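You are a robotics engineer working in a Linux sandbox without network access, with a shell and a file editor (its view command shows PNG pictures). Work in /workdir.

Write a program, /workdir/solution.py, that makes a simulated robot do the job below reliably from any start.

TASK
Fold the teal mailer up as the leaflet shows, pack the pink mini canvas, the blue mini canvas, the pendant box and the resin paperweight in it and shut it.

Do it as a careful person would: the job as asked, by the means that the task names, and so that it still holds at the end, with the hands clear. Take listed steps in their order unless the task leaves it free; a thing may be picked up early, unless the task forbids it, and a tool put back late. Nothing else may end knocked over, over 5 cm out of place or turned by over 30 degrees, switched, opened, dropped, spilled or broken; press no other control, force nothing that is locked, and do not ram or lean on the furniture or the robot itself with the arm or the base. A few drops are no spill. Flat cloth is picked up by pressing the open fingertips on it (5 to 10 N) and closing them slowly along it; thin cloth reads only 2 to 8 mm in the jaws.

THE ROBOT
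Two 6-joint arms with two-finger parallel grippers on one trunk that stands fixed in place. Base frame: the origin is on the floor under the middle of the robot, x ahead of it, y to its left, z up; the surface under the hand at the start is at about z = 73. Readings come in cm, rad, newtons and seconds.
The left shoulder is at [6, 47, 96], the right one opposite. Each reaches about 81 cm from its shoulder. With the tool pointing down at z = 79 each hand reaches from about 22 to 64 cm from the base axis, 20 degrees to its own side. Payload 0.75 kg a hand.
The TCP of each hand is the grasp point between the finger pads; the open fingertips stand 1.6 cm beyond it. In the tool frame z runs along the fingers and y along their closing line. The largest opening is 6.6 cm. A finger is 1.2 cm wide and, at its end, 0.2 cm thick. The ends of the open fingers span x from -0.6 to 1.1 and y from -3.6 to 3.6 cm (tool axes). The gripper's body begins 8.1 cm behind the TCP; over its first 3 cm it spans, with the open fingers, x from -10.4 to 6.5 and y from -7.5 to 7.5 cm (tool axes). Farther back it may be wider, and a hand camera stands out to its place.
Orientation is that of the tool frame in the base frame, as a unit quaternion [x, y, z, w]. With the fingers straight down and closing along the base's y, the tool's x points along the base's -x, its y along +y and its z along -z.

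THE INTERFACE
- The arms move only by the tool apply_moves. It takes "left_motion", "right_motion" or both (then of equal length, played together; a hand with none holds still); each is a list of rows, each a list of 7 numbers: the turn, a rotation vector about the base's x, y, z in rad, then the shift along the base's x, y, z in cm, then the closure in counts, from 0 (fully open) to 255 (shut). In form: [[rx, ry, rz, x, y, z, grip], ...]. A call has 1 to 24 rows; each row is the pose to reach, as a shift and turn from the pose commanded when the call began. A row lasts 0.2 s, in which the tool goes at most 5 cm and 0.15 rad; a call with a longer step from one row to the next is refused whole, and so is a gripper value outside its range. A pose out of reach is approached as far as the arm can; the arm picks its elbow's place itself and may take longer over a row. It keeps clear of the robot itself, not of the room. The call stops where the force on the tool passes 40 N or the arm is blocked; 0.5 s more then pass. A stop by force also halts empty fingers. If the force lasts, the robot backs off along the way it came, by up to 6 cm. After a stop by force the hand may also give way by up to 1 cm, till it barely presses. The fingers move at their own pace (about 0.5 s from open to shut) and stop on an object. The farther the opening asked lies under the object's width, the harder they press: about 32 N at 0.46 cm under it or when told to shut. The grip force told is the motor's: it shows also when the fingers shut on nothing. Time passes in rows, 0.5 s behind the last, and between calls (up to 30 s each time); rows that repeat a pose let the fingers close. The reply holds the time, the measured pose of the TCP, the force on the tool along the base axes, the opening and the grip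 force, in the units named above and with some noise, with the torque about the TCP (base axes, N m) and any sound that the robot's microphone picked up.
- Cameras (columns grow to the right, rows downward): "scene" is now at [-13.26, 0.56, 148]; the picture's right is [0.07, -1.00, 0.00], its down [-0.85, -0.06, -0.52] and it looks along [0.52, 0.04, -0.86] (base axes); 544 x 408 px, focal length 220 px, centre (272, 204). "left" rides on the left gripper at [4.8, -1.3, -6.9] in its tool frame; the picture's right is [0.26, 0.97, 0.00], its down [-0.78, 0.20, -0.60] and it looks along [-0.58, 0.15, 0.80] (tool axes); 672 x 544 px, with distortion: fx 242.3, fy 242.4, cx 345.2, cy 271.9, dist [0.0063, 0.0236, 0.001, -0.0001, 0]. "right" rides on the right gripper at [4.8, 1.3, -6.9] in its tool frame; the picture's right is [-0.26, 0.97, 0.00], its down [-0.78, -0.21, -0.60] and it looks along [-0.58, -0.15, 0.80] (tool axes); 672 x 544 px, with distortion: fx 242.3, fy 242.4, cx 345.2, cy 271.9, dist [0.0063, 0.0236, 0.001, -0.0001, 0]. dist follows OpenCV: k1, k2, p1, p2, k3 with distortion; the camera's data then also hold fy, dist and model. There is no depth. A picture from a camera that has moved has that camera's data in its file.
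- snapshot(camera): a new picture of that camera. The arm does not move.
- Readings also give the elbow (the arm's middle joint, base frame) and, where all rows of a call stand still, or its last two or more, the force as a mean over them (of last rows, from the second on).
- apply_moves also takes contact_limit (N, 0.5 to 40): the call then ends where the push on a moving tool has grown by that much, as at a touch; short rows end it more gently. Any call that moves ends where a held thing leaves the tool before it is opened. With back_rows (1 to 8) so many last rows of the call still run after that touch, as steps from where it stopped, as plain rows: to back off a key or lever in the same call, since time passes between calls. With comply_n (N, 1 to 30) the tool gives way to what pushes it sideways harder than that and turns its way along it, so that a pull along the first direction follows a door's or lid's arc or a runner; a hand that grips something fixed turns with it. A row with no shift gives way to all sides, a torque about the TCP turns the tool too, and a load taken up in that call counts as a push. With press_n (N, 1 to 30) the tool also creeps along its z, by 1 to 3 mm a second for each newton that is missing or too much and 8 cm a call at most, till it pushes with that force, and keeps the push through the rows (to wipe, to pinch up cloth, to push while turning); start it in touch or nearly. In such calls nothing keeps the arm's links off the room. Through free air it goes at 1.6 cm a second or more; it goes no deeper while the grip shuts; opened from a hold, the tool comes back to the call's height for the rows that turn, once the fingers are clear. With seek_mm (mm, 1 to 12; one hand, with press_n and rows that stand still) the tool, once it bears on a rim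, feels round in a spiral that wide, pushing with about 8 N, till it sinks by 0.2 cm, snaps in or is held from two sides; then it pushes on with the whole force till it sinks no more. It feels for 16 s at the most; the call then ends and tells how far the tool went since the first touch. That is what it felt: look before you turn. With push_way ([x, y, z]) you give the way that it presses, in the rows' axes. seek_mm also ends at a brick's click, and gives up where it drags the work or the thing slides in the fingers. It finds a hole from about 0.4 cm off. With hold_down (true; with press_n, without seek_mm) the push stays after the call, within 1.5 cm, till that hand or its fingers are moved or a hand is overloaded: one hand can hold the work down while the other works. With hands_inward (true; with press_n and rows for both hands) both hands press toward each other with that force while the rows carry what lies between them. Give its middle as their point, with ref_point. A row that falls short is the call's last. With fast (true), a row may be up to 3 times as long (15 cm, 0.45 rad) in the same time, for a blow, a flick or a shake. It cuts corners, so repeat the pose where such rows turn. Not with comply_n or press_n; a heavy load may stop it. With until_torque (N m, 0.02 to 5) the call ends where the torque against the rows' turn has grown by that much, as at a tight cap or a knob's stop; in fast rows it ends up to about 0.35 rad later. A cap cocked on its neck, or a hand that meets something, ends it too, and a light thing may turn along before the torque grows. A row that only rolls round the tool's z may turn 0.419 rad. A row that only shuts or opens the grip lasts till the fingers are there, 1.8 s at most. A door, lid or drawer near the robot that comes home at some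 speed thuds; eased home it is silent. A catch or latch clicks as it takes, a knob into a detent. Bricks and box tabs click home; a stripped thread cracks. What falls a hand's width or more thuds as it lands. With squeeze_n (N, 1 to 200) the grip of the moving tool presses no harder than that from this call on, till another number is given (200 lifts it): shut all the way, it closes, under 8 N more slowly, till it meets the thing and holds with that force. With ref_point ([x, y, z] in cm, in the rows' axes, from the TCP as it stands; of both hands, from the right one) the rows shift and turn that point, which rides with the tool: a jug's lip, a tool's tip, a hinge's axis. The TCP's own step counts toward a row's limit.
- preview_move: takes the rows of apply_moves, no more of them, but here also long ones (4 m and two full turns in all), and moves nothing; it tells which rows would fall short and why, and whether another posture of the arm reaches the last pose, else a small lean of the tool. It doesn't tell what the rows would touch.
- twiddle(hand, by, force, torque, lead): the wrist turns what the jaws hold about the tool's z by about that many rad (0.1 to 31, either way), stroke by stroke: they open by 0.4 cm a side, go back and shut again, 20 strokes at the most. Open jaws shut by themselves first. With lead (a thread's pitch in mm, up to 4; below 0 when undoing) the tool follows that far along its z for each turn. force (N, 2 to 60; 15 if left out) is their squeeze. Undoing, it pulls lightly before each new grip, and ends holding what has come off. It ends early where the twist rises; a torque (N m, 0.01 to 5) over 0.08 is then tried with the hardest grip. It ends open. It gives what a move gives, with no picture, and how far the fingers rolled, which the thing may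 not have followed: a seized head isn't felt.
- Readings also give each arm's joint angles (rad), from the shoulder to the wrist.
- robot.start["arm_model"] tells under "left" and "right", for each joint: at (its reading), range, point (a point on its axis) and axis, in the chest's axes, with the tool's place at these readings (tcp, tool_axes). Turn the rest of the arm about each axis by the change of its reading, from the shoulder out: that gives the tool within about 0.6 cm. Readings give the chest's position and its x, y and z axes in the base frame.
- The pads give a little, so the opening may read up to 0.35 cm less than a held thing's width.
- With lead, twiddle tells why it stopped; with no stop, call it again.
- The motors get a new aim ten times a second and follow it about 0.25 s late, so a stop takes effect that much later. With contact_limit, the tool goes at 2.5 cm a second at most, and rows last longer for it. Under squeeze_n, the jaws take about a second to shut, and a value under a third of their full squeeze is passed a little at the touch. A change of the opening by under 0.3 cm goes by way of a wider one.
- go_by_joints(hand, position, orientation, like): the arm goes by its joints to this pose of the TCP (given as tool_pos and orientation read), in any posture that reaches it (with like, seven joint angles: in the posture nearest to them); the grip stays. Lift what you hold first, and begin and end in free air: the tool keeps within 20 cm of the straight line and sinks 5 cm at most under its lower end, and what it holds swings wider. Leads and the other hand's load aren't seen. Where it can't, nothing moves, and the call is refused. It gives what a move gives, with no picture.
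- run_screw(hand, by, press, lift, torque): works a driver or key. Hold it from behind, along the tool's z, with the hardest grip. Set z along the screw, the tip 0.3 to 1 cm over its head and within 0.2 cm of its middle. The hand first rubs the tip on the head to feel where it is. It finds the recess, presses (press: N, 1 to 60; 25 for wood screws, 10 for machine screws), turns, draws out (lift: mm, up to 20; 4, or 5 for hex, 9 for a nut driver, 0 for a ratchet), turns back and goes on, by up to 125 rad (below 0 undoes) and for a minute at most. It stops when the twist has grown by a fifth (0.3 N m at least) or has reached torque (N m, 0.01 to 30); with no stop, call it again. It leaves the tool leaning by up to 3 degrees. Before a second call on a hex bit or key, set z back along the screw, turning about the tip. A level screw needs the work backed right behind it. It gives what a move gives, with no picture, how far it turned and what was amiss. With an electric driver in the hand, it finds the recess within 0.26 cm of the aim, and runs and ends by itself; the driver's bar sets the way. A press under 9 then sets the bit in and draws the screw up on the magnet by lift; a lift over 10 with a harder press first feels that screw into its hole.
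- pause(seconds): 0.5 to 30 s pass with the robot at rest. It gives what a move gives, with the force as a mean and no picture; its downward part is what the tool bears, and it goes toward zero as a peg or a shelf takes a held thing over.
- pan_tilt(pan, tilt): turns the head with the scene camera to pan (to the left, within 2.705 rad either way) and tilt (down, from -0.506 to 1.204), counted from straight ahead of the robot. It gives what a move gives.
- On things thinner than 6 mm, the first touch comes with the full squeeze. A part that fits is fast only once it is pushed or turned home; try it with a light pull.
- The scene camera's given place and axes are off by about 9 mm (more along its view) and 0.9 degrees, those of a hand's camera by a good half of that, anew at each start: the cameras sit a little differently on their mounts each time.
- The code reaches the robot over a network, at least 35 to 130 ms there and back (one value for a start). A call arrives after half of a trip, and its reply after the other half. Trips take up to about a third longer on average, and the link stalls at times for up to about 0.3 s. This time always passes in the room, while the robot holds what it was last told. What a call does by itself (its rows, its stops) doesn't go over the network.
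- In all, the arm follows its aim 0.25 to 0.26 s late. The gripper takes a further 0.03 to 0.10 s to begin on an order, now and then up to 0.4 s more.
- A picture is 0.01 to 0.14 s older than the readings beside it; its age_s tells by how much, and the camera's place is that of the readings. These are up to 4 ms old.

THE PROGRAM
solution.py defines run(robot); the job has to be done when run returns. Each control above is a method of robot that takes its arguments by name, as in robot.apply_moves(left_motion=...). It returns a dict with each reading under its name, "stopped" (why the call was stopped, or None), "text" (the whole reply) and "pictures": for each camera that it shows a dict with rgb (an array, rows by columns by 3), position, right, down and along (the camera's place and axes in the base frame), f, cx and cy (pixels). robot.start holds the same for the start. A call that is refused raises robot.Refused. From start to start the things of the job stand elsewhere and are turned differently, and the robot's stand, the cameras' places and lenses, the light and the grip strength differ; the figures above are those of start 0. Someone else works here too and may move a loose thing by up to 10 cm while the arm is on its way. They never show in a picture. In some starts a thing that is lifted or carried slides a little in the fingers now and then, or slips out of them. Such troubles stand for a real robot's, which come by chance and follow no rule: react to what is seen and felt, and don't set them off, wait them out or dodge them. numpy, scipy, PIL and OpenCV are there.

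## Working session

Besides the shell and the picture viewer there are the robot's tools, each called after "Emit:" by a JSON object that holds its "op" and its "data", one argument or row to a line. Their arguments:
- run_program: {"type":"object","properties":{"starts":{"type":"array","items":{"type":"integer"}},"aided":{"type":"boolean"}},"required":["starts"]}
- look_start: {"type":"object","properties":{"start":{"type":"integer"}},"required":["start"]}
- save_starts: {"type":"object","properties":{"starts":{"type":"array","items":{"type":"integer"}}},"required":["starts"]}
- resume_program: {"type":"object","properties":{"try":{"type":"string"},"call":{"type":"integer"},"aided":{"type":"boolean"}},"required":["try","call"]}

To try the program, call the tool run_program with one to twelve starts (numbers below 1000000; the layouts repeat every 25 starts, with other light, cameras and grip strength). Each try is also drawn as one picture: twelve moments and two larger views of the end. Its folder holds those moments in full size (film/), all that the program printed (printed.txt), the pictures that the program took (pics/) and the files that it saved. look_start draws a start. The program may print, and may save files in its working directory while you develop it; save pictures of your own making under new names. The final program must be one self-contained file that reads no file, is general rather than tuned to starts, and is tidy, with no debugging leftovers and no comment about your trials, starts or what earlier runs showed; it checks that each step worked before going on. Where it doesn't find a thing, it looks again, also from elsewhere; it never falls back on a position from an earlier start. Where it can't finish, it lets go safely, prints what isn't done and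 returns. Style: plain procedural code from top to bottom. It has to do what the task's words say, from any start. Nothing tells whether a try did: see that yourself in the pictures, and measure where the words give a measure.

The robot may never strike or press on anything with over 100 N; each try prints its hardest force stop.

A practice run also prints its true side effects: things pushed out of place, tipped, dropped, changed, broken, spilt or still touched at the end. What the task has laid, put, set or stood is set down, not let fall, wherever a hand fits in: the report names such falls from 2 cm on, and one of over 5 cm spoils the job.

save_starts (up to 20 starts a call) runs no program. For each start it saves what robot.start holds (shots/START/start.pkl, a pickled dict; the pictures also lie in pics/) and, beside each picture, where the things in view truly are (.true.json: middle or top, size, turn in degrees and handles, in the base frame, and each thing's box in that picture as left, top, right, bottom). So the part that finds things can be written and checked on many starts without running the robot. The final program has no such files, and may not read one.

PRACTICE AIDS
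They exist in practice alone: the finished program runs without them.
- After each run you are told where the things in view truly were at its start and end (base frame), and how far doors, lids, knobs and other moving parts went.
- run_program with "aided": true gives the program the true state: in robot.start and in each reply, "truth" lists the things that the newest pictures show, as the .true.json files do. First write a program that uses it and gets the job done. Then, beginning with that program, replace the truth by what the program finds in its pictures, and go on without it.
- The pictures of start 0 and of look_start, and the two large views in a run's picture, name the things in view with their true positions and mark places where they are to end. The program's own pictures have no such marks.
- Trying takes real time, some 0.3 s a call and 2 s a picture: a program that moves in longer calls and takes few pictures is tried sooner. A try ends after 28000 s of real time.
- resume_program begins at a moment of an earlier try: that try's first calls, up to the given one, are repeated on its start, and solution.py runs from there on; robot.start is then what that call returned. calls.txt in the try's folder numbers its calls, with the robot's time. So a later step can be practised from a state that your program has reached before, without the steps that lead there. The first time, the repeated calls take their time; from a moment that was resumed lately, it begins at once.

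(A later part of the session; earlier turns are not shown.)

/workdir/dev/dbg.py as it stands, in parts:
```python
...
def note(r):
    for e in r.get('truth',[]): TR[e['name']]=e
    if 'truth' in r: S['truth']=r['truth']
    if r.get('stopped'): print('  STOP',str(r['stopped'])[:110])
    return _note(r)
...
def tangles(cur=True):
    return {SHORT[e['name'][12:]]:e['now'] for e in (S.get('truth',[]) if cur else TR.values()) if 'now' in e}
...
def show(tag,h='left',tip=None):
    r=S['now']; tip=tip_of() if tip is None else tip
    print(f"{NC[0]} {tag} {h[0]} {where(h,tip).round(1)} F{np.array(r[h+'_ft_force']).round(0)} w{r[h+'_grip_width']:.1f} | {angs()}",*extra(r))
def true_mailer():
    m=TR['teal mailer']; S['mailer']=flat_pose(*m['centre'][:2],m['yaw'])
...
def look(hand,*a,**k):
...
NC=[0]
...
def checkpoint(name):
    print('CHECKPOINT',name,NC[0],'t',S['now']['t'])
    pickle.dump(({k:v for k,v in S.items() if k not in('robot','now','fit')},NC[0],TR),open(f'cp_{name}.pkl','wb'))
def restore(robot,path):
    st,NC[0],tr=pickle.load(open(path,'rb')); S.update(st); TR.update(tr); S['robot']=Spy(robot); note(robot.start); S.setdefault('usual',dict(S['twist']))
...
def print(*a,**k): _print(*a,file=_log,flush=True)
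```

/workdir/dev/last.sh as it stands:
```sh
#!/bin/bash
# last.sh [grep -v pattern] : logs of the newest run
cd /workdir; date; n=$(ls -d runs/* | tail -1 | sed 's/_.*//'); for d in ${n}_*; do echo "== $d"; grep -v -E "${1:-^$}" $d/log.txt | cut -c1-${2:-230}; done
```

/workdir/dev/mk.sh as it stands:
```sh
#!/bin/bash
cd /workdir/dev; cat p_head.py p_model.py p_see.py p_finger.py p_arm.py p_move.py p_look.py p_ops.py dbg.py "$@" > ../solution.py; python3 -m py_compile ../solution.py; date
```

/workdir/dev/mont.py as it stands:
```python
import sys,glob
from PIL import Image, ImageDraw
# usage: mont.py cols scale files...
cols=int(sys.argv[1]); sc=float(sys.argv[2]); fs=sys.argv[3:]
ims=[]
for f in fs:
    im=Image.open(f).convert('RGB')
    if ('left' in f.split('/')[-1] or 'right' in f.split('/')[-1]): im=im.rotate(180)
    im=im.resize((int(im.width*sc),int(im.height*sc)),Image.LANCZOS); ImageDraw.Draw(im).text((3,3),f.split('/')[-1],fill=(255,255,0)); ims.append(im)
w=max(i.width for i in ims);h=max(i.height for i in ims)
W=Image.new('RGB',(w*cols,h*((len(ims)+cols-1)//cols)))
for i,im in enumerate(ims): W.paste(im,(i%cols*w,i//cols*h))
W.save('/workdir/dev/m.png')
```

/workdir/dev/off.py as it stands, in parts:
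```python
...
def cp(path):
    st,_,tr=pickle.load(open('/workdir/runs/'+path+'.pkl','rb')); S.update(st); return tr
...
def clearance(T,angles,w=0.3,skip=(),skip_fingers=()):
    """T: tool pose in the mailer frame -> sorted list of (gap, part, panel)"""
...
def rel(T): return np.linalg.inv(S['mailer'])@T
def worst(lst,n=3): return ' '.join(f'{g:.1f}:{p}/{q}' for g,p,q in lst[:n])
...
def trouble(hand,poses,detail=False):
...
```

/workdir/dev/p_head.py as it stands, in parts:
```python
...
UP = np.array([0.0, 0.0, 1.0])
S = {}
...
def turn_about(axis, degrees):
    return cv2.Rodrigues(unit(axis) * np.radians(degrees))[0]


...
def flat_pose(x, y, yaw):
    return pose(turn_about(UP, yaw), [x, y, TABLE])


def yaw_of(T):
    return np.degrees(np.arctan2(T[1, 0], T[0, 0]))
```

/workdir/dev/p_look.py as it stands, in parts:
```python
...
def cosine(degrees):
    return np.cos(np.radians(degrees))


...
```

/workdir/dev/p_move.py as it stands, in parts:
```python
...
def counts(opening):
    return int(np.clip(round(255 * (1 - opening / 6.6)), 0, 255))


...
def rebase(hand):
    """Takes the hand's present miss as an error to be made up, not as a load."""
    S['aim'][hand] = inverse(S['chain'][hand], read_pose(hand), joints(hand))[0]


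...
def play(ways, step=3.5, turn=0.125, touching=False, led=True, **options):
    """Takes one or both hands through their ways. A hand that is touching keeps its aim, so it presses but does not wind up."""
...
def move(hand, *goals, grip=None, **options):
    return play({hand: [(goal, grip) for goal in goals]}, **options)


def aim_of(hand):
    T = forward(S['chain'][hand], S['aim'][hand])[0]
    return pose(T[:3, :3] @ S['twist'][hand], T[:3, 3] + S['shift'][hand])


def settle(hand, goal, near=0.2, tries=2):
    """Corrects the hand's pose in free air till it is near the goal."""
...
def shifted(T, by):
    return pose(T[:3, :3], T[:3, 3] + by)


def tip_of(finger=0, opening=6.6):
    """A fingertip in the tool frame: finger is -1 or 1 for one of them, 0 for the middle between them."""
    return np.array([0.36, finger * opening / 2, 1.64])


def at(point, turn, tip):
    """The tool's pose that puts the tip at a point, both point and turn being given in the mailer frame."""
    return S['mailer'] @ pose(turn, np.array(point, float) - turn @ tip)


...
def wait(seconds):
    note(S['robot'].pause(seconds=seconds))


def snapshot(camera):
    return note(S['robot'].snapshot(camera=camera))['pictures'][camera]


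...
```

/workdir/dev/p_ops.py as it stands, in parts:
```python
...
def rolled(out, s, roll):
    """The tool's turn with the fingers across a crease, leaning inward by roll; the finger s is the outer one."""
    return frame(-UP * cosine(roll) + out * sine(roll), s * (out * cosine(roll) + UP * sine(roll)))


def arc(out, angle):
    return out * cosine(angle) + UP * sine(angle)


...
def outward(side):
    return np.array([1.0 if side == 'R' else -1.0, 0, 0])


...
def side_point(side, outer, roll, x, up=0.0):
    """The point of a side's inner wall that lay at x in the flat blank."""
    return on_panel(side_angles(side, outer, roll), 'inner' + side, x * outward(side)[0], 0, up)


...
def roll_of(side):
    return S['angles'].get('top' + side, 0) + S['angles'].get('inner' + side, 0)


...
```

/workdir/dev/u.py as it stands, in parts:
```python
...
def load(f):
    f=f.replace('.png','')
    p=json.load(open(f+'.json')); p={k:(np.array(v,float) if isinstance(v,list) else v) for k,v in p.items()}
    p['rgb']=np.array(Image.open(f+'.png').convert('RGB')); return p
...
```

View /workdir/dev/m.png

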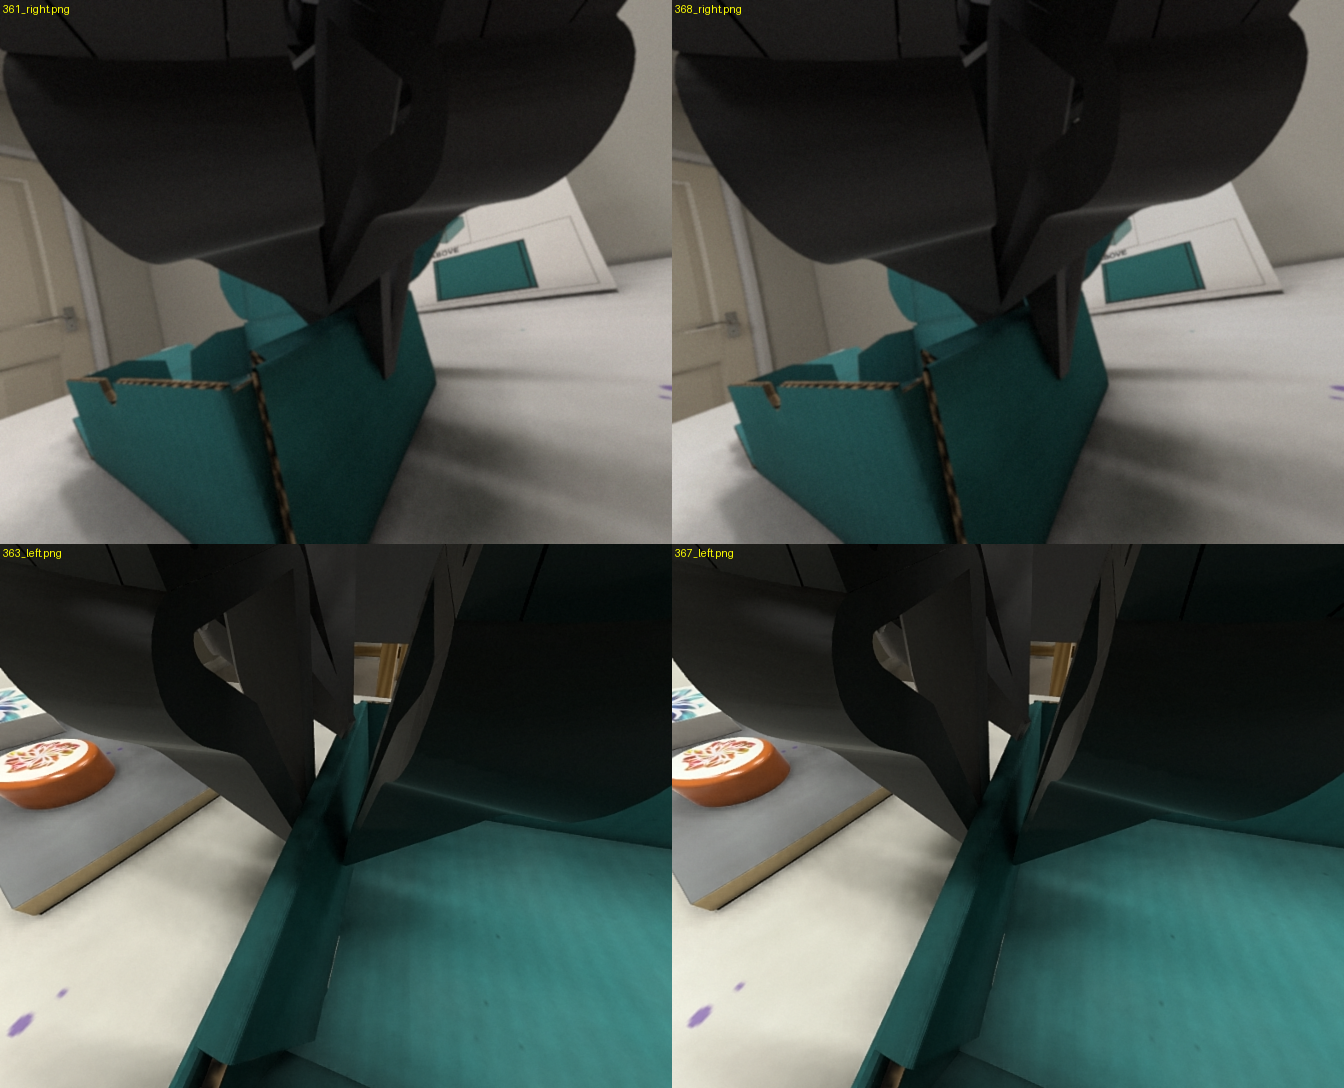

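```bash
cd /workdir/dev
cat > t17.py <<'E'
exec(open('off.py').read()); tr=cp('053_start14/cp_upright'); print(S['angles'],S['mailer'][:2,3],yaw_of(S['mailer']))
def pitched(out,s,lean,pitch):
    R=rolled(out,s,lean); return turn_about(R[:,1]*s*out[0],0)@R@turn_about([0,1,0],pitch)
for side in 'RL':
  out=outward(side); s=int(out[0])
  R=pitched(out,s,0,30); print(side,R.round(2).tolist())
  for M in ((45.5,39,92),(42,42,90),(40,42,60),(40,42,30),(40,40,0),(38,45,90),(42,42,120)):
    S['mailer']=flat_pose(*M)
    def P(x,z,lean,pitch,f,w): return at(out*x+[0,4.2,z],pitched(out,s,lean,pitch),np.array([-0.2,f*w/2,1.64]))
    way=[P(13,12,45,30,-s,6.6),P(6.5,7.5,45,30,-s,6.6),P(5.6,7.7,-26,30,-s,6.6),P(7,3.5,14,30,-s,3),P(9.5,2.4,0,30,0,1),P(9.5,0.8,0,48,0,1)]
    b,q=trouble('left',way,True); print(M,round(b,2),q.min(0).round(),q.max(0).round())
  A={'front':83,'back':80,'fear'+side:90,'bear'+side:90,'outer'+side:90,'top'+side:60,'inner'+side:120,'outer'+'LR'[side=='L']:50}
  for p,z in ((30,2.4),(40,1.6),(44,1.0),(47,0.8),(47,0.4),(50,1.2)):
    print(p,z,worst(clearance(rel(P(9.5,z,0,p,0,1.0)),A,1.05,skip_fingers=('outer'+side,'inner'+side,'top'+side,'fear'+side,'bear'+side)),6))
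print(np.degrees(S['chain']['left']['range']))
E
python3 t17.py
```

```text
{'fearL': np.float64(80.66938128470659), 'front': 84.0, 'lid': 1.2, 'bearL': np.float64(84.4852612093605), 'back': 77.4, 'bearR': 82.1, 'outerL': 33, 'fearR': 82.6, 'wingL': 0.5, 'topL': 0.2, 'outerR': np.float64(51.06368239034122), 'topR': np.float64(46.618976456357736), 'innerR': np.float64(2.5478258998642307), 'wingR': -1.3, 'tuck': 0.1} [45.91 38.48] 91.98449654087375
R [[0.0, 1.0, 0.0], [0.87, 0.0, 0.5], [0.5, 0.0, -0.87]]
(45.5, 39, 92) 0.03 [-10.  34.  75. -34.  77. -22.] [ 16.  55.  94.  15. 100.  38.]
(42, 42, 90) 0.03 [-14.  28.  86. -37.  72. -27.] [ 14.  50. 102.  11.  93.  38.]
(40, 42, 60) 0.05 [ -7.  26.  83. -53.  68. -44.] [ 19.  51. 111.  -2.  90.  29.]
(40, 42, 30) 0.06 [  3.  24.  77. -69.  58. -61.] [ 22.  51. 120. -14.  92.  25.]
(40, 40, 0) 0.08 [ 15.  21.  75. -93.  43. -76.] [ 25.  48. 128. -23.  89.  27.]
(38, 45, 90) 0.03 [-20.  23.  96. -40.  67. -32.] [ 11.  46. 113.   8.  88.  40.]
(42, 42, 120) 0.02 [-19.  22.  96. -18.  65. -14.] [  8.  44. 119.  27. 101.  54.]
30 2.4 1.1:f-/back 1.2:f+/back 1.7:box/front 1.8:box/innerR 1.8:box/outerR 1.8:box/topR
40 1.6 1.1:f-/back 1.2:box/fearR 1.2:box/front 1.2:f+/back 1.3:f+/floor 1.3:f-/floor
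44 1.0 0.3:rail/innerR 0.4:rail/topR 0.7:f-/floor 0.7:rail/outerR 0.8:f+/floor 1.0:f+/table
47 0.8 0.0:rail/innerR 0.1:rail/outerR 0.1:rail/topR 0.5:f-/floor 0.5:rail/fearR 0.6:f+/floor
47 0.4 0.0:rail/innerR 0.0:rail/outerR 0.1:f-/floor 0.1:rail/topR 0.2:f+/floor 0.3:rail/fearR
50 1.2 0.0:rail/innerR 0.1:rail/outerR 0.1:rail/topR 0.5:rail/fearR 0.6:box/table 0.9:f+/floor
L [[0.0, 1.0, 0.0], [0.87, 0.0, 0.5], [0.5, 0.0, -0.87]]
(45.5, 39, 92) 0.04 [  5.  34.  60.  -7.  79. -22.] [ 29.  62.  93.  43. 104.  38.]
(42, 42, 90) 0.04 [  2.  27.  78.  -8.  74. -28.] [ 28.  54. 102.  41.  95.  37.]
(40, 42, 60) 0.02 [  7.  22.  97. -22.  67. -44.] [ 38.  45. 113.  26.  93.  26.]
(40, 42, 30) 0.13 [ 12.  16. 105. -41.  56. -61.] [ 42.  38. 134.   6.  95.  19.]
(40, 40, 0) 1.55 [ 20.   8. 109. -70.  43. -76.] [ 40.  33. 151. -13.  92.  19.]
(38, 45, 90) 0.03 [ -3.  21.  92.  -9.  68. -33.] [ 27.  47. 112.  39.  87.  38.]
(42, 42, 120) 0.05 [ -2.  27.  68.   5.  68. -17.] [ 19.  57. 109.  53. 102.  55.]
30 2.4 1.1:f+/back 1.3:f-/back 1.7:box/front 1.8:box/innerL 1.8:box/outerL 1.8:box/topL
40 1.6 1.1:f+/back 1.2:box/fearL 1.2:box/front 1.2:f-/back 1.3:f+/floor 1.4:f-/floor
44 1.0 0.3:rail/innerL 0.4:rail/topL 0.7:f+/floor 0.7:rail/outerL 0.8:f-/floor 1.0:f+/table
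47 0.8 0.0:rail/innerL 0.1:rail/outerL 0.1:rail/topL 0.5:f+/floor 0.5:rail/fearL 0.6:f-/floor
47 0.4 0.0:rail/innerL 0.0:rail/outerL 0.1:f+/floor 0.1:rail/topL 0.3:f-/floor 0.3:rail/fearL
50 1.2 0.0:rail/innerL 0.0:rail/topL 0.1:rail/outerL 0.5:rail/fearL 0.6:box/table 0.9:f+/floor
[[-175.  175.]
 [-104.   70.]
 [   2.  178.]
 [-175.  175.]
 [-105.  126.]
 [-175.  175.]]
```

```bash
cd /workdir/dev; cat > j12.py <<'E'
CHEAT=True
exec(open('/workdir/dev/j4.py').read().split('def roll_side')[0])
def pitched(out, lean, pitch=30):
    return rolled(out, int(out[0]), lean) @ turn_about([0, 1, 0], pitch)
def corner(finger=0, opening=6.6):
    return np.array([-0.2, finger * opening / 2, 1.64])
def roll_side(side):
    out = outward(side); s = int(out[0]); Y=np.array([0,4.2,0])
    edge = side_point(side, S['angles']['outer' + side], roll_of(side), 21.9)
    def over(edge, gap=0.0):
        return at(edge + Y + 2.1 * arc(out, -23) + arc(out, 67) * (0.2 + gap), pitched(out, 47), corner(-s))
    def pushing(lean):
        return at(out*5.6+UP*7.7+Y, pitched(out, lean), corner(-s))
    move('left', shifted(over(edge, 2), UP * 4), over(edge, 1.5), grip=0)
    settle('left', over(edge, 1.5))
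    move('left', over(edge, -0.4), over(out * 7.5 + UP * min(edge[2] - 0.8, 9.7)), over(out * 4.6 + UP * 8.2), pushing(40), touching=True, step=1.5)
    snapshot('left'); show('ceiling',tip=corner(-s))
    move('left', *[pushing(a) for a in range(34, -27, -6)], touching=True)
    S['angles'].update({'outer'+side:80,'top'+side:66,'inner'+side:5})
    look('left',{'outer'+side:6,'top'+side:6,'inner'+side:4},2)
    show('rolled',tip=corner(-s)); checkpoint('held')
    finish(side)
def finish(side):
    out = outward(side); s = int(out[0]); Y=np.array([0,4.2,0])
    def astride(t,lean,tight=0.0,d=3.6):
        inner=out*9.14+UP*5.96+Y-d*arc(out,t)+arc(out,90+t)*0.2
        n=arc(out,lean); tipw=((out*9.9-inner)@out)/cosine(lean); w=(tipw if lean<0 else (out*9.9+UP*5.96-inner)@n)-tight
        return at(inner,pitched(out,lean),corner(-s,w)),counts(w)
    for steps in (((-22,-28),(-20,-28),(-20,-28),(-10,-20),(0,-12)),((10,-4),(20,4),(32,10),(44,14)),((56,14),(68,12),(78,8),(86,4),(88,2),(88,2))):
        ok = play({'left': [astride(*a) for a in steps]}, touching=True, squeeze_n=14, step=0.5, turn=0.06)
        snapshot('left'); show('%d' % steps[-1][0],tip=corner(s,S['now']['left_grip_width']))
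        if not ok: return
    checkpoint('astride')
    press_home(side)
def press_home(side):
    out = outward(side)
    p=(np.linalg.inv(S['mailer'])@aim_of('left')@[*corner(),1])[:3]
    def low(z,pitch): return at([p[0],p[1],z],pitched(out,0,pitch),corner())
    for z,pitch in ((2.0,38),(1.3,45),(0.7,48),(0.1,48),(-0.5,48),(-1.1,48),(-1.7,48)):
        ok=move('left',low(z,pitch),low(z,pitch),touching=True,step=0.5,turn=0.06); snapshot('left'); show('low %s'%z,tip=corner())
        if not ok: break
    move('left',*[aim_of('left')]*3,grip=255,squeeze_n=10,touching=True); snapshot('left'); snapshot('scene'); show('squeezed')
    move('left', low(2,45), touching=True)
    move('left', aim_of('left'), aim_of('left'), grip=counts(4), squeeze_n=200, touching=True)
    rebase('left')
    snapshot('left'); show('open')
def run(robot):
    restore(robot,'/workdir/runs/053_start14/cp_upright.pkl')
    roll_side('R')
E
./mk.sh j12.py
```

```text
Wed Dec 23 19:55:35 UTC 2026
```

Emit:
{"op": "resume_program", "data": {
  "try": "053_start14",
  "call": 286,
  "aided": true
}}

```text
start 14: the program ran to its end; ended at 606 s after 30 calls; force stops 0; side effects: mailer right inner is still touched; picture: runs/061_start14/film.png
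truly, at the start (base frame, cm): teal mailer middle [38.6, 31.0, 73.1], turned -27.0 degrees; pink mini canvas middle [28.1, -7.0, 74.9], turned -15.0 degrees; teal mailer inside top [38.8, 31.3, 73.3], turned -27.0 degrees; blue mini canvas middle [36.0, -9.1, 74.9], turned -22.0 degrees; pendant box middle [31.6, 3.4, 75.0], turned -25.0 degrees; resin paperweight middle [39.5, 1.3, 75.0], turned -19.0 degrees; order board middle [33.8, -2.6, 73.5], turned -19.0 degrees; teal mailer left outer wall middle [27.3, 36.8, 73.1], turned to -0.0 degrees (shut 90.0, open 0.0); teal mailer back wall middle [42.6, 38.8, 73.1], turned to -0.0 degrees (shut 90.0, open 0.0); teal mailer front wall middle [34.6, 23.2, 73.1], turned to 0.0 degrees (shut 90.0, open 0.0); teal mailer left wall top middle [24.4, 38.3, 73.1], turned to -0.0 degrees (shut 90.0, open 0.0); teal mailer left back ear middle [31.8, 44.2, 73.1], turned to 0.0 degrees (shut 90.0, open 0.0); teal mailer left front ear middle [23.9, 28.8, 73.1], turned to -0.0 degrees (shut 90.0, open 0.0); teal mailer left inner wall middle [21.6, 39.7, 73.1], turned to 0.0 degrees (shut 90.0, open 0.0); teal mailer right outer wall middle [50.0, 25.2, 73.1], turned to -0.0 degrees (shut 90.0, open 0.0); teal mailer lid middle [46.6, 46.5, 73.1], turned to -0.0 degrees (shut 90.0, open 0.0)
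truly, at the end (base frame, cm): teal mailer middle [44.7, 38.0, 73.1], turned 92.0 degrees; pink mini canvas middle [28.1, -7.0, 74.9], turned -15.0 degrees; blue mini canvas middle [36.0, -9.1, 74.9], turned -22.0 degrees; pendant box middle [31.6, 3.4, 75.0], turned -25.0 degrees; resin paperweight middle [39.5, 1.3, 75.0], turned -19.0 degrees; teal mailer right back ear middle [40.6, 47.4, 76.2], turned to 89.1 degrees (shut 90.0, open 0.0); teal mailer right inner wall middle [44.4, 46.0, 76.9], turned to 92.6 degrees (shut 90.0, open 0.0); teal mailer right outer wall middle [44.3, 47.9, 76.1], turned to 87.9 degrees (shut 90.0, open 0.0); teal mailer right wall top middle [44.3, 47.7, 79.1], turned to 58.3 degrees (shut 90.0, open 0.0); teal mailer back wall middle [38.4, 37.7, 76.0], turned to 82.3 degrees (shut 90.0, open 0.0); teal mailer right lid wing middle [36.8, 48.5, 84.7], turned to -1.2 degrees (shut 90.0, open 0.0); teal mailer front wall middle [51.0, 38.2, 76.0], turned to 82.4 degrees (shut 90.0, open 0.0); teal mailer lid middle [37.3, 37.7, 84.6], turned to 0.7 degrees (shut 90.0, open 0.0); teal mailer left back ear middle [41.3, 27.7, 76.2], turned to 74.6 degrees (shut 90.0, open 0.0); teal mailer left front ear middle [48.8, 28.1, 76.2], turned to 78.4 degrees (shut 90.0, open 0.0); teal mailer tuck flap middle [36.3, 37.7, 92.8], turned to 0.1 degrees (shut 90.0, open 0.0)
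truly, parts that move: teal mailer left outer wall turns from 90 (shut) to 0 (open) degrees: -0 at the start, -0 to -0 on the way, -0 at the end; teal mailer back wall turns from 90 (shut) to 0 (open) degrees: -0 at the start, -0 to 82.4 on the way, 82.3 at the end; teal mailer front wall turns from 90 (shut) to 0 (open) degrees: 0 at the start, 0 to 84 on the way, 82.4 at the end; teal mailer left wall top turns from 90 (shut) to 0 (open) degrees: -0 at the start, -0 to -0 on the way, -0 at the end; teal mailer left back ear turns from 90 (shut) to 0 (open) degrees: 0 at the start, 0 to 74.6 on the way, 74.6 at the end; teal mailer left front ear turns from 90 (shut) to 0 (open) degrees: -0 at the start, -0 to 78.4 on the way, 78.4 at the end; teal mailer left inner wall turns from 90 (shut) to 0 (open) degrees: 0 at the start, 0 to 0 on the way, 0 at the end; teal mailer right outer wall turns from 90 (shut) to 0 (open) degrees: -0 at the start, -0 to 90.3 on the way, 87.9 at the end
```

```bash
/workdir/dev/last.sh '^$' 260
```

```text
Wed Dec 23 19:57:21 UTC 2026
== runs/061_start14
290 ceiling l [5.8 4.3 8. ] F[15. -4. -6.] w6.6 | [45.6, 37.8, 73.1] y92 t0 back=76 bearL=75 bearR=87 front=81 innerR=5 outerR=82 topR=68
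292 look0 l ok 88/170 err [-0.56  0.22] -0.2 outerR=80(79) topR=62(62) innerR=4(4) 0.1s
292 rolled l [7.  3.9 8.8] F[-14.  -3.   3.] w6.6 | [45.9, 37.0, 73.1] y92 t0 back=76 bearL=75 bearR=86 front=81 innerR=4 outerR=79 topR=62
CHECKPOINT held 292 t 584.4
294 0 l [10.   4.3  5.9] F[ 8.  0. -1.] w4.5 | [45.6, 36.6, 73.2] y93 t1 back=76 bearR=92 fearR=89 front=81 innerR=19 outerR=86 topR=68
296 44 l [10.4  4.3  5.2] F[-12.   2.  10.] w4.0 | [45.1, 37.0, 73.2] y93 t0 back=76 bearL=75 bearR=91 fearR=89 front=81 innerR=85 outerR=89 topR=49
298 88 l [10.4  4.3  3.7] F[11. -4.  7.] w2.6 | [45.5, 37.4, 73.1] y94 t0 back=77 bearL=75 bearR=89 fearL=78 front=81 innerR=106 outerR=89 topR=41
CHECKPOINT astride 298 t 593.1
300 low 2.0 l [9.3 4.3 3.3] F[-13.  -2.  20.] w2.3 | [45.5, 37.5, 73.1] y93 t0 back=78 bearL=75 bearR=89 fearL=78 front=81 innerR=110 outerR=89 topR=44
302 low 1.3 l [9.4 4.3 3.1] F[-16.  -1.  27.] w1.9 | [45.5, 37.5, 73.1] y93 t0 back=79 bearL=75 bearR=89 fearL=78 front=81 innerR=112 outerR=89 topR=49
304 low 0.7 l [9.5 4.2 2.1] F[-10.   0.  22.] w1.8 | [45.5, 37.5, 73.1] y93 t0 back=80 bearL=75 bearR=90 fearL=78 front=81 innerR=113 outerR=90 topR=54
306 low 0.1 l [9.7 4.  1.7] F[-4.  0. 26.] w1.4 | [45.5, 37.5, 73.1] y93 t0 back=81 bearL=75 bearR=90 fearL=78 front=82 innerR=114 outerR=90 topR=59
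308 low -0.5 l [9.7 3.8 1.5] F[-18.  -1.  31.] w1.2 | [45.6, 37.4, 73.2] y94 t0 back=82 bearL=75 bearR=90 fearL=78 front=82 innerR=115 outerR=90 topR=60
  STOP stopped in row 1 (left hand): the held thing left the tool; the commanded pose is now the measured one
310 low -1.1 l [9.6 3.7 1.5] F[-0. -0.  3.] w1.2 | [45.8, 37.4, 73.2] y95 t1 back=82 bearL=75 bearR=90 fearL=78 front=82 innerR=116 outerR=90 topR=61 stopped in row 1 (left hand): the held thing left the tool; the commanded pose is now the measured one
313 squeezed l [9.6 4.  1.9] F[ 1. -1.  1.] w0.9 | [45.8, 37.3, 73.3] y95 t1 back=82 bearL=75 bearR=90 fearL=78 front=82 innerR=118 outerR=90 topR=62
316 open l [9.5 4.7 2.1] F[14.  0. -8.] w4.0 | [44.7, 38.0, 73.1] y92 t0 back=82 bearL=75 bearR=89 fearL=78 front=82 innerR=93 outerR=88 topR=58
```

```bash
cd /workdir/dev; P=../runs/061_start14/pics; ls $P | grep png | tr '\n' ' '; F=($(ls $P/*left.png)); python3 mont.py 3 0.8 ${F[1]} ${F[4]} ${F[6]} ${F[9]} ${F[11]} $(ls $P/*scene.png | tail -1)
```

```text
332_left.png 336_left.png 338_left.png 340_left.png 342_left.png 344_left.png 346_left.png 348_left.png 350_left.png 352_left.png 354_left.png 356_left.png 358_left.png 359_scene.png 362_left.png 
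```

View /workdir/dev/m.png

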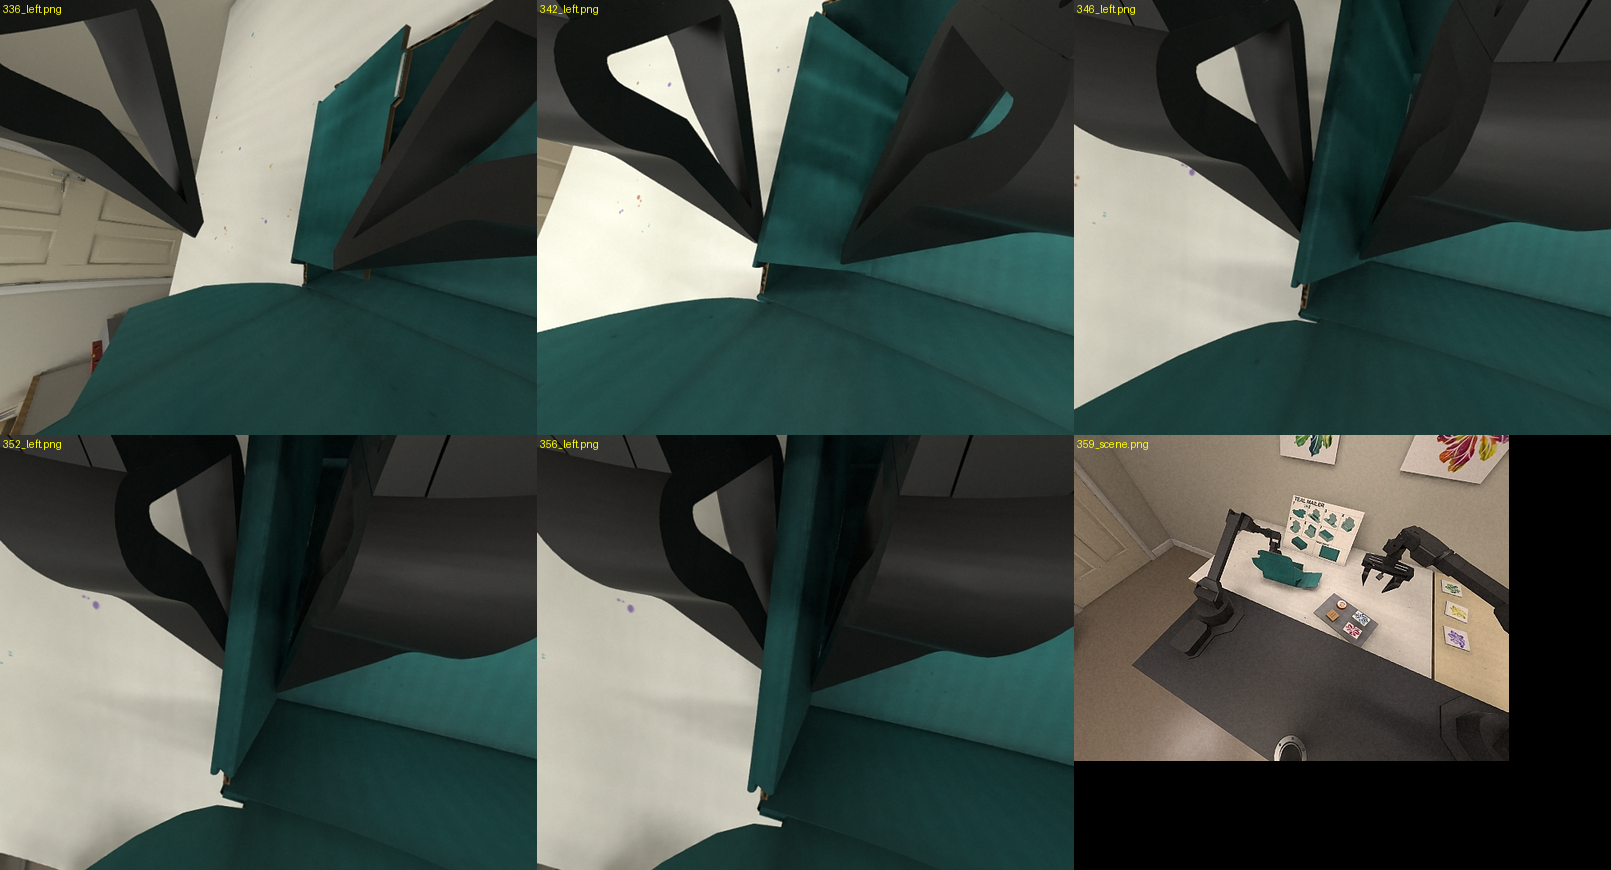

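```bash
cd /workdir; python3 - <<'E'
import json,glob,numpy as np
acc={}
for f in glob.glob('shots/*/pics/*.true.json')+glob.glob('shots/*/*.true.json'):
    d=json.load(open(f)); d=d if isinstance(d,list) else d.get('things',d)
    m=[e for e in d if e['name']=='teal mailer']
    if not m: continue
    m=m[0]; a=np.radians(m['yaw']); R=np.array([[np.cos(a),np.sin(a)],[-np.sin(a),np.cos(a)]])
    for e in d:
        if e['name'].startswith('teal mailer'):
            c=e.get('centre',e.get('top'))
            acc.setdefault(e['name'],[]).append((*(R@(np.array(c[:2])-m['centre'][:2])),c[2]))
            acc.setdefault('_'+e['name'],e)
for k,v in acc.items():
    if k[0]!='_': print(k,len(v),np.mean(v,0).round(3),{q:w for q,w in acc['_'+k].items() if q not in('name','centre','box')})
E
```

```text
teal mailer 75 [ 0.   0.  73.1] {'size': [19.6, 11.8, 0.3], 'yaw': -29.0, 'tilt': 0, 'foot_top_z': [73.0, 73.3]}
teal mailer inside 75 [1.60e-02 3.87e-01 7.33e+01] {'top': [48.2, 30.9, 73.3], 'size': [15.2, 9.1], 'yaw': -29.0}
teal mailer left front ear 51 [-12.118  -8.641  73.1  ] {'handles': [[31.6, 30.1, 73.1]], 'moves': 'turns', 'axis': [0.48, 0.88, 0.0], 'pivot': [35.4, 27.3, 73.1], 'now': -0.0, 'shut_open': [90.0, 0.0]}
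teal mailer front wall 69 [-2.00e-03 -8.77e+00  7.31e+01] {'moves': 'turns', 'axis': [-0.88, 0.48, 0.0], 'pivot': [45.1, 25.4, 73.1], 'now': 0.0, 'shut_open': [90.0, 0.0]}
teal mailer left outer wall 63 [-1.2731e+01  2.0000e-02  7.3100e+01] {'moves': 'turns', 'axis': [0.48, 0.88, 0.0], 'pivot': [39.4, 35.3, 73.1], 'now': -0.0, 'shut_open': [90.0, 0.0]}
teal mailer left wall top 42 [-1.5972e+01  4.0000e-02  7.3100e+01] {'moves': 'turns', 'axis': [0.48, 0.88, 0.0], 'pivot': [34.3, 38.1, 73.1], 'now': -0.0, 'shut_open': [90.0, 0.0]}
teal mailer left inner wall 39 [-1.9163e+01  4.1000e-02  7.3100e+01] {'handles': [[29.4, 40.8, 73.1]], 'moves': 'turns', 'axis': [0.48, 0.88, 0.0], 'pivot': [33.7, 38.4, 73.1], 'now': 0.0, 'shut_open': [90.0, 0.0]}
teal mailer right front ear 42 [12.103 -8.686 73.1  ] {'handles': [[56.4, 16.5, 73.1]], 'moves': 'turns', 'axis': [-0.48, -0.88, 0.0], 'pivot': [52.0, 18.2, 73.1], 'now': -0.0, 'shut_open': [90.0, 0.0]}
teal mailer left back ear 54 [-12.087   8.685  73.1  ] {'handles': [[39.5, 44.6, 73.1]], 'moves': 'turns', 'axis': [0.48, 0.88, 0.0], 'pivot': [43.9, 42.9, 73.1], 'now': 0.0, 'shut_open': [90.0, 0.0]}
teal mailer back wall 75 [2.700e-02 8.807e+00 7.310e+01] {'moves': 'turns', 'axis': [0.88, -0.48, 0.0], 'pivot': [50.8, 35.7, 73.1], 'now': -0.0, 'shut_open': [90.0, 0.0]}
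teal mailer right outer wall 60 [ 1.2756e+01 -1.7000e-02  7.3100e+01] {'moves': 'turns', 'axis': [-0.48, -0.88, 0.0], 'pivot': [56.6, 25.8, 73.1], 'now': -0.0, 'shut_open': [90.0, 0.0]}
teal mailer right back ear 42 [12.153  8.643 73.1  ] {'handles': [[54.0, 25.3, 73.1]], 'moves': 'turns', 'axis': [-0.94, -0.35, 0.0], 'pivot': [52.9, 29.9, 73.1], 'now': 0.0, 'shut_open': [90.0, 0.0]}
teal mailer right wall top 33 [ 1.5997e+01 -3.0000e-03  7.3100e+01] {'moves': 'turns', 'axis': [-0.94, -0.35, 0.0], 'pivot': [46.8, 21.1, 73.1], 'now': 0.0, 'shut_open': [90.0, 0.0]}
teal mailer right inner wall 24 [ 1.9184e+01 -4.2000e-02  7.3100e+01] {'handles': [[48.7, 15.8, 73.1]], 'moves': 'turns', 'axis': [-0.94, -0.35, 0.0], 'pivot': [47.0, 20.4, 73.1], 'now': 0.0, 'shut_open': [90.0, 0.0]}
teal mailer lid 48 [4.9000e-02 1.7441e+01 7.3100e+01] {'moves': 'turns', 'axis': [0.35, -0.94, 0.0], 'pivot': [52.2, 39.8, 73.1], 'now': -0.0, 'shut_open': [90.0, 0.0]}
teal mailer right lid wing 24 [10.863 17.543 73.1  ] {'handles': [[63.4, 30.3, 73.1]], 'moves': 'turns', 'axis': [-0.94, -0.35, 0.0], 'pivot': [60.5, 33.6, 73.1], 'now': 0.0, 'shut_open': [90.0, 0.0]}
teal mailer left lid wing 24 [-10.742  17.601  73.1  ] {'handles': [[32.3, 22.0, 73.1]], 'moves': 'turns', 'axis': [-0.9, 0.44, 0.0], 'pivot': [35.5, 25.0, 73.1], 'now': 0.0, 'shut_open': [90.0, 0.0]}
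teal mailer tuck flap 6 [ 0.211 25.711 73.1  ] {'handles': [[30.2, 37.3, 73.1]], 'moves': 'turns', 'axis': [0.44, 0.9, 0.0], 'pivot': [34.1, 35.4, 73.1], 'now': -0.0, 'shut_open': [90.0, 0.0]}
```

```bash
cd /workdir/dev; cat > j13.py <<'E'
CHEAT=True
def run(robot):
    restore(robot,'/workdir/runs/061_start14/cp_astride.pkl'); NC[0]=308; rebase('left')
    def still(g,n,rows=3,**k): 
        note(S['robot'].apply_moves(left_motion=[[0,0,0,0,0,0,g]]*rows,squeeze_n=n,**k)); snapshot('left'); show('g%d n%d'%(g,n)); print({a:b for a,b in tangles().items() if a in('topR','innerR','outerR','back','front')})
    still(255,5,6)
    still(255,5,10,press_n=25,push_way=[0,0,-1])
    still(255,5,10,press_n=30,push_way=[0,0,-1])
    still(counts(1.2),5,10,press_n=30,push_way=[0,0,-1])
    still(255,8,10,press_n=30,push_way=[0,0,-1])
    still(255,20,10,press_n=30,push_way=[0,0,-1])
    still(counts(3),200,5)
E
./mk.sh j13.py
```

```text
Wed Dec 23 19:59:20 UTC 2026
```

Emit:
{"op": "resume_program", "data": {
  "try": "061_start14",
  "call": 308,
  "aided": true
}}

```text
start 14: the program ran to its end; ended at 617 s after 14 calls; force stops 4, the hardest at 40 N; side effects: mailer front is still touched; mailer right roll is still touched; picture: runs/062_start14/film.png
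truly, at the start (base frame, cm): teal mailer middle [38.6, 31.0, 73.1], turned -27.0 degrees; pink mini canvas middle [28.1, -7.0, 74.9], turned -15.0 degrees; teal mailer inside top [38.8, 31.3, 73.3], turned -27.0 degrees; blue mini canvas middle [36.0, -9.1, 74.9], turned -22.0 degrees; pendant box middle [31.6, 3.4, 75.0], turned -25.0 degrees; resin paperweight middle [39.5, 1.3, 75.0], turned -19.0 degrees; order board middle [33.8, -2.6, 73.5], turned -19.0 degrees; teal mailer left outer wall middle [27.3, 36.8, 73.1], turned to -0.0 degrees (shut 90.0, open 0.0); teal mailer back wall middle [42.6, 38.8, 73.1], turned to -0.0 degrees (shut 90.0, open 0.0); teal mailer front wall middle [34.6, 23.2, 73.1], turned to 0.0 degrees (shut 90.0, open 0.0); teal mailer left wall top middle [24.4, 38.3, 73.1], turned to -0.0 degrees (shut 90.0, open 0.0); teal mailer left back ear middle [31.8, 44.2, 73.1], turned to 0.0 degrees (shut 90.0, open 0.0); teal mailer left front ear middle [23.9, 28.8, 73.1], turned to -0.0 degrees (shut 90.0, open 0.0); teal mailer left inner wall middle [21.6, 39.7, 73.1], turned to 0.0 degrees (shut 90.0, open 0.0); teal mailer right outer wall middle [50.0, 25.2, 73.1], turned to -0.0 degrees (shut 90.0, open 0.0); teal mailer lid middle [46.6, 46.5, 73.1], turned to -0.0 degrees (shut 90.0, open 0.0)
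truly, at the end (base frame, cm): teal mailer middle [48.0, 37.3, 73.1], turned 96.0 degrees; pink mini canvas middle [28.1, -7.0, 74.9], turned -15.0 degrees; blue mini canvas middle [36.0, -9.1, 74.9], turned -22.0 degrees; pendant box middle [31.6, 3.4, 75.0], turned -25.0 degrees; resin paperweight middle [39.5, 1.3, 75.0], turned -19.0 degrees; teal mailer right back ear middle [43.4, 46.4, 76.2], turned to 89.5 degrees (shut 90.0, open 0.0); teal mailer right outer wall middle [47.0, 47.1, 76.1], turned to 89.8 degrees (shut 90.0, open 0.0); teal mailer right inner wall middle [47.1, 46.4, 76.3], turned to 108.9 degrees (shut 90.0, open 0.0); teal mailer right wall top middle [47.0, 46.8, 79.1], turned to 69.6 degrees (shut 90.0, open 0.0); teal mailer back wall middle [41.8, 36.7, 76.0], turned to 83.0 degrees (shut 90.0, open 0.0); teal mailer right lid wing middle [39.6, 47.3, 84.7], turned to -1.2 degrees (shut 90.0, open 0.0); teal mailer front wall middle [54.3, 38.0, 76.0], turned to 83.0 degrees (shut 90.0, open 0.0); teal mailer lid middle [40.8, 36.5, 84.6], turned to 0.7 degrees (shut 90.0, open 0.0); teal mailer left back ear middle [45.4, 26.8, 76.2], turned to 74.6 degrees (shut 90.0, open 0.0); teal mailer left front ear middle [52.8, 27.8, 76.2], turned to 78.4 degrees (shut 90.0, open 0.0); teal mailer tuck flap middle [39.9, 36.4, 92.8], turned to 0.1 degrees (shut 90.0, open 0.0)
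truly, parts that move: teal mailer left outer wall turns from 90 (shut) to 0 (open) degrees: -0 at the start, -0 to -0 on the way, -0 at the end; teal mailer back wall turns from 90 (shut) to 0 (open) degrees: -0 at the start, -0 to 83.1 on the way, 83 at the end; teal mailer front wall turns from 90 (shut) to 0 (open) degrees: 0 at the start, 0 to 84 on the way, 83 at the end; teal mailer left wall top turns from 90 (shut) to 0 (open) degrees: -0 at the start, -0 to -0 on the way, -0 at the end; teal mailer left back ear turns from 90 (shut) to 0 (open) degrees: 0 at the start, 0 to 74.6 on the way, 74.6 at the end; teal mailer left front ear turns from 90 (shut) to 0 (open) degrees: -0 at the start, -0 to 78.4 on the way, 78.4 at the end; teal mailer left inner wall turns from 90 (shut) to 0 (open) degrees: 0 at the start, 0 to 0 on the way, 0 at the end; teal mailer right outer wall turns from 90 (shut) to 0 (open) degrees: -0 at the start, -0 to 90.3 on the way, 89.8 at the end
```

```bash
/workdir/dev/last.sh '^$' 360
```

```text
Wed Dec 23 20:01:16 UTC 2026
== runs/062_start14
310 g255 n5 l [9.6 4.  1.8] F[-7. -0. 30.] w0.9 | [45.9, 37.3, 73.2] y95 t1 back=82 bearL=75 bearR=90 fearL=78 front=82 innerR=118 outerR=90 topR=62
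{'outerR': 90.3, 'innerR': 117.5, 'topR': 62.2, 'back': 82.4, 'front': 82.3}
312 g255 n5 l [9.6 4.  1.7] F[-10.  -0.  31.] w0.9 | [46.0, 37.3, 73.2] y95 t1 back=82 bearL=75 bearR=90 fearL=78 front=82 innerR=117 outerR=90 topR=63
{'outerR': 90.3, 'innerR': 117.1, 'topR': 62.6, 'back': 82.5, 'front': 82.3}
  STOP stopped in row 4 (left hand): the force on the tool passed its limit at 40 N (the readings are from after the 
314 g255 n5 l [9.6 4.  1.8] F[ 3. -0.  3.] w0.9 | [46.0, 37.3, 73.3] y95 t1 back=82 bearL=75 bearR=90 fearL=78 front=82 innerR=117 outerR=90 topR=63 stopped in row 4 (left hand): the force on the tool passed its limit at 40 N (the readings are from after the stop); the commanded pose is now the measured one
{'outerR': 90.3, 'innerR': 116.8, 'topR': 62.9, 'back': 82.5, 'front': 82.4}
  STOP stopped in row 10 (left hand): the force on the tool passed its limit at 40 N (the readings are from after the
316 g209 n5 l [9.5 3.1 1.6] F[ 3. -1.  3.] w1.2 | [46.3, 37.4, 73.5] y95 t3 back=83 bearL=75 bearR=90 fearL=78 front=83 innerR=108 outerR=90 topR=69 stopped in row 10 (left hand): the force on the tool passed its limit at 40 N (the readings are from after the stop); the commanded pose is now the measured one
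{'outerR': 90.1, 'innerR': 108.2, 'topR': 69.1, 'back': 82.9, 'front': 82.9}
  STOP stopped in row 4 (left hand): the force on the tool passed its limit at 40 N (the readings are from after the 
318 g255 n8 l [9.5 2.4 1.3] F[0. 0. 3.] w0.9 | [47.2, 37.3, 73.3] y96 t2 back=83 bearL=75 bearR=90 fearL=78 front=83 innerR=110 outerR=90 topR=70 stopped in row 4 (left hand): the force on the tool passed its limit at 40 N (the readings are from after the stop); the commanded pose is now the measured one
{'outerR': 90.0, 'innerR': 109.6, 'topR': 70.5, 'back': 83.0, 'front': 83.0}
  STOP stopped in row 8 (left hand): the force on the tool passed its limit at 40 N (the readings are from after the 
320 g255 n20 l [9.5 1.7 1.1] F[-6. -1.  4.] w0.9 | [48.0, 37.3, 73.2] y96 t0 back=83 bearL=75 bearR=90 fearL=78 front=83 innerR=109 outerR=90 topR=71 stopped in row 8 (left hand): the force on the tool passed its limit at 40 N (the readings are from after the stop); the commanded pose is now the measured one
{'outerR': 90.0, 'innerR': 108.7, 'topR': 71.4, 'back': 83.1, 'front': 83.0}
322 g139 n200 l [9.5 1.7 1.1] F[ 2. -0.  2.] w3.0 | [48.0, 37.3, 73.1] y96 t0 back=83 bearL=75 bearR=90 fearL=78 front=83 innerR=109 outerR=90 topR=70
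{'outerR': 89.8, 'innerR': 108.9, 'topR': 69.6, 'back': 83.0, 'front': 83.0}
```

```bash
cd /workdir/dev
cat > j14.py <<'E'
CHEAT=True
def run(robot):
    restore(robot,'/workdir/runs/061_start14/cp_astride.pkl'); NC[0]=322; rebase('left'); S['grip']['left']=counts(3)
    snapshot('scene'); true_mailer(); side='R'; out=outward(side); s=1
    def rep(t):
        snapshot('left'); show(t,tip=tip_of(-s)); print({a:b for a,b in tangles().items() if a in('topR','innerR','outerR','back','front')})
    move('left',shifted(aim_of('left'),UP*10)); rep('off')
    def over(h): return at(out*9.3+UP*(6.3+h)+[0,-0.5,0]+1.8*arc(out,-12)+arc(out,78)*0.2,rolled(out,s,55),tip_of(-s))
    move('left',over(5),grip=0); S['angles'].update(tangles()); look('left',{},2); rep('over')
    move('left',over(1.2)); settle('left',over(1.2))
    for h in (0.2,-0.4,-1.0,-1.6,-2.2,-2.8,-3.4):
        ok=move('left',over(h),over(h),touching=True,step=0.4); rep('press %s'%h)
        if not ok: break
    print(S['now']['text'])
    move('left',over(4)); rep('off'); wait(10); rep('later')
E
./mk.sh j14.py
```

```text
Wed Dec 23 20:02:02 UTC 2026
```

Emit:
{"op": "resume_program", "data": {
  "try": "062_start14",
  "call": 322,
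  "aided": true
}}

```text
start 14: the program ran to its end; ended at 642 s after 23 calls; force stops 5, the hardest at 40 N; side effects: none; picture: runs/063_start14/film.png
truly, at the start (base frame, cm): teal mailer middle [38.6, 31.0, 73.1], turned -27.0 degrees; pink mini canvas middle [28.1, -7.0, 74.9], turned -15.0 degrees; teal mailer inside top [38.8, 31.3, 73.3], turned -27.0 degrees; blue mini canvas middle [36.0, -9.1, 74.9], turned -22.0 degrees; pendant box middle [31.6, 3.4, 75.0], turned -25.0 degrees; resin paperweight middle [39.5, 1.3, 75.0], turned -19.0 degrees; order board middle [33.8, -2.6, 73.5], turned -19.0 degrees; teal mailer left outer wall middle [27.3, 36.8, 73.1], turned to -0.0 degrees (shut 90.0, open 0.0); teal mailer back wall middle [42.6, 38.8, 73.1], turned to -0.0 degrees (shut 90.0, open 0.0); teal mailer front wall middle [34.6, 23.2, 73.1], turned to 0.0 degrees (shut 90.0, open 0.0); teal mailer left wall top middle [24.4, 38.3, 73.1], turned to -0.0 degrees (shut 90.0, open 0.0); teal mailer left back ear middle [31.8, 44.2, 73.1], turned to 0.0 degrees (shut 90.0, open 0.0); teal mailer left front ear middle [23.9, 28.8, 73.1], turned to -0.0 degrees (shut 90.0, open 0.0); teal mailer left inner wall middle [21.6, 39.7, 73.1], turned to 0.0 degrees (shut 90.0, open 0.0); teal mailer right outer wall middle [50.0, 25.2, 73.1], turned to -0.0 degrees (shut 90.0, open 0.0); teal mailer lid middle [46.6, 46.5, 73.1], turned to -0.0 degrees (shut 90.0, open 0.0)
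truly, at the end (base frame, cm): teal mailer middle [48.3, 37.4, 73.1], turned 96.0 degrees; pink mini canvas middle [28.1, -7.0, 74.9], turned -15.0 degrees; blue mini canvas middle [36.0, -9.1, 74.9], turned -22.0 degrees; pendant box middle [31.6, 3.4, 75.0], turned -25.0 degrees; resin paperweight middle [39.5, 1.3, 75.0], turned -19.0 degrees; teal mailer right wall top middle [47.4, 46.9, 79.1], turned to 69.7 degrees (shut 90.0, open 0.0); teal mailer right lid wing middle [40.0, 47.5, 84.7], turned to -1.2 degrees (shut 90.0, open 0.0); teal mailer right inner wall middle [47.4, 46.5, 76.3], turned to 108.6 degrees (shut 90.0, open 0.0); teal mailer right outer wall middle [47.4, 47.2, 76.1], turned to 89.8 degrees (shut 90.0, open 0.0); teal mailer lid middle [41.1, 36.7, 84.6], turned to 0.6 degrees (shut 90.0, open 0.0); teal mailer tuck flap middle [40.2, 36.6, 92.8], turned to 0.1 degrees (shut 90.0, open 0.0); teal mailer back wall middle [42.1, 36.8, 76.0], turned to 83.0 degrees (shut 90.0, open 0.0); teal mailer front wall middle [54.5, 38.0, 76.0], turned to 83.0 degrees (shut 90.0, open 0.0); teal mailer left lid wing middle [42.1, 25.9, 84.7], turned to 0.4 degrees (shut 90.0, open 0.0); teal mailer left front ear middle [52.9, 27.8, 76.2], turned to 78.4 degrees (shut 90.0, open 0.0); teal mailer left back ear middle [45.6, 26.9, 76.2], turned to 74.6 degrees (shut 90.0, open 0.0)
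truly, parts that move: teal mailer left outer wall turns from 90 (shut) to 0 (open) degrees: -0 at the start, -0 to -0 on the way, -0 at the end; teal mailer back wall turns from 90 (shut) to 0 (open) degrees: -0 at the start, -0 to 83.1 on the way, 83 at the end; teal mailer front wall turns from 90 (shut) to 0 (open) degrees: 0 at the start, 0 to 83 on the way, 83 at the end; teal mailer left wall top turns from 90 (shut) to 0 (open) degrees: -0 at the start, -0 to -0 on the way, -0 at the end; teal mailer left back ear turns from 90 (shut) to 0 (open) degrees: 0 at the start, 0 to 74.6 on the way, 74.6 at the end; teal mailer left front ear turns from 90 (shut) to 0 (open) degrees: -0 at the start, -0 to 78.4 on the way, 78.4 at the end; teal mailer left inner wall turns from 90 (shut) to 0 (open) degrees: 0 at the start, 0 to 0 on the way, 0 at the end; teal mailer right outer wall turns from 90 (shut) to 0 (open) degrees: -0 at the start, -0 to 90.3 on the way, 89.8 at the end
```

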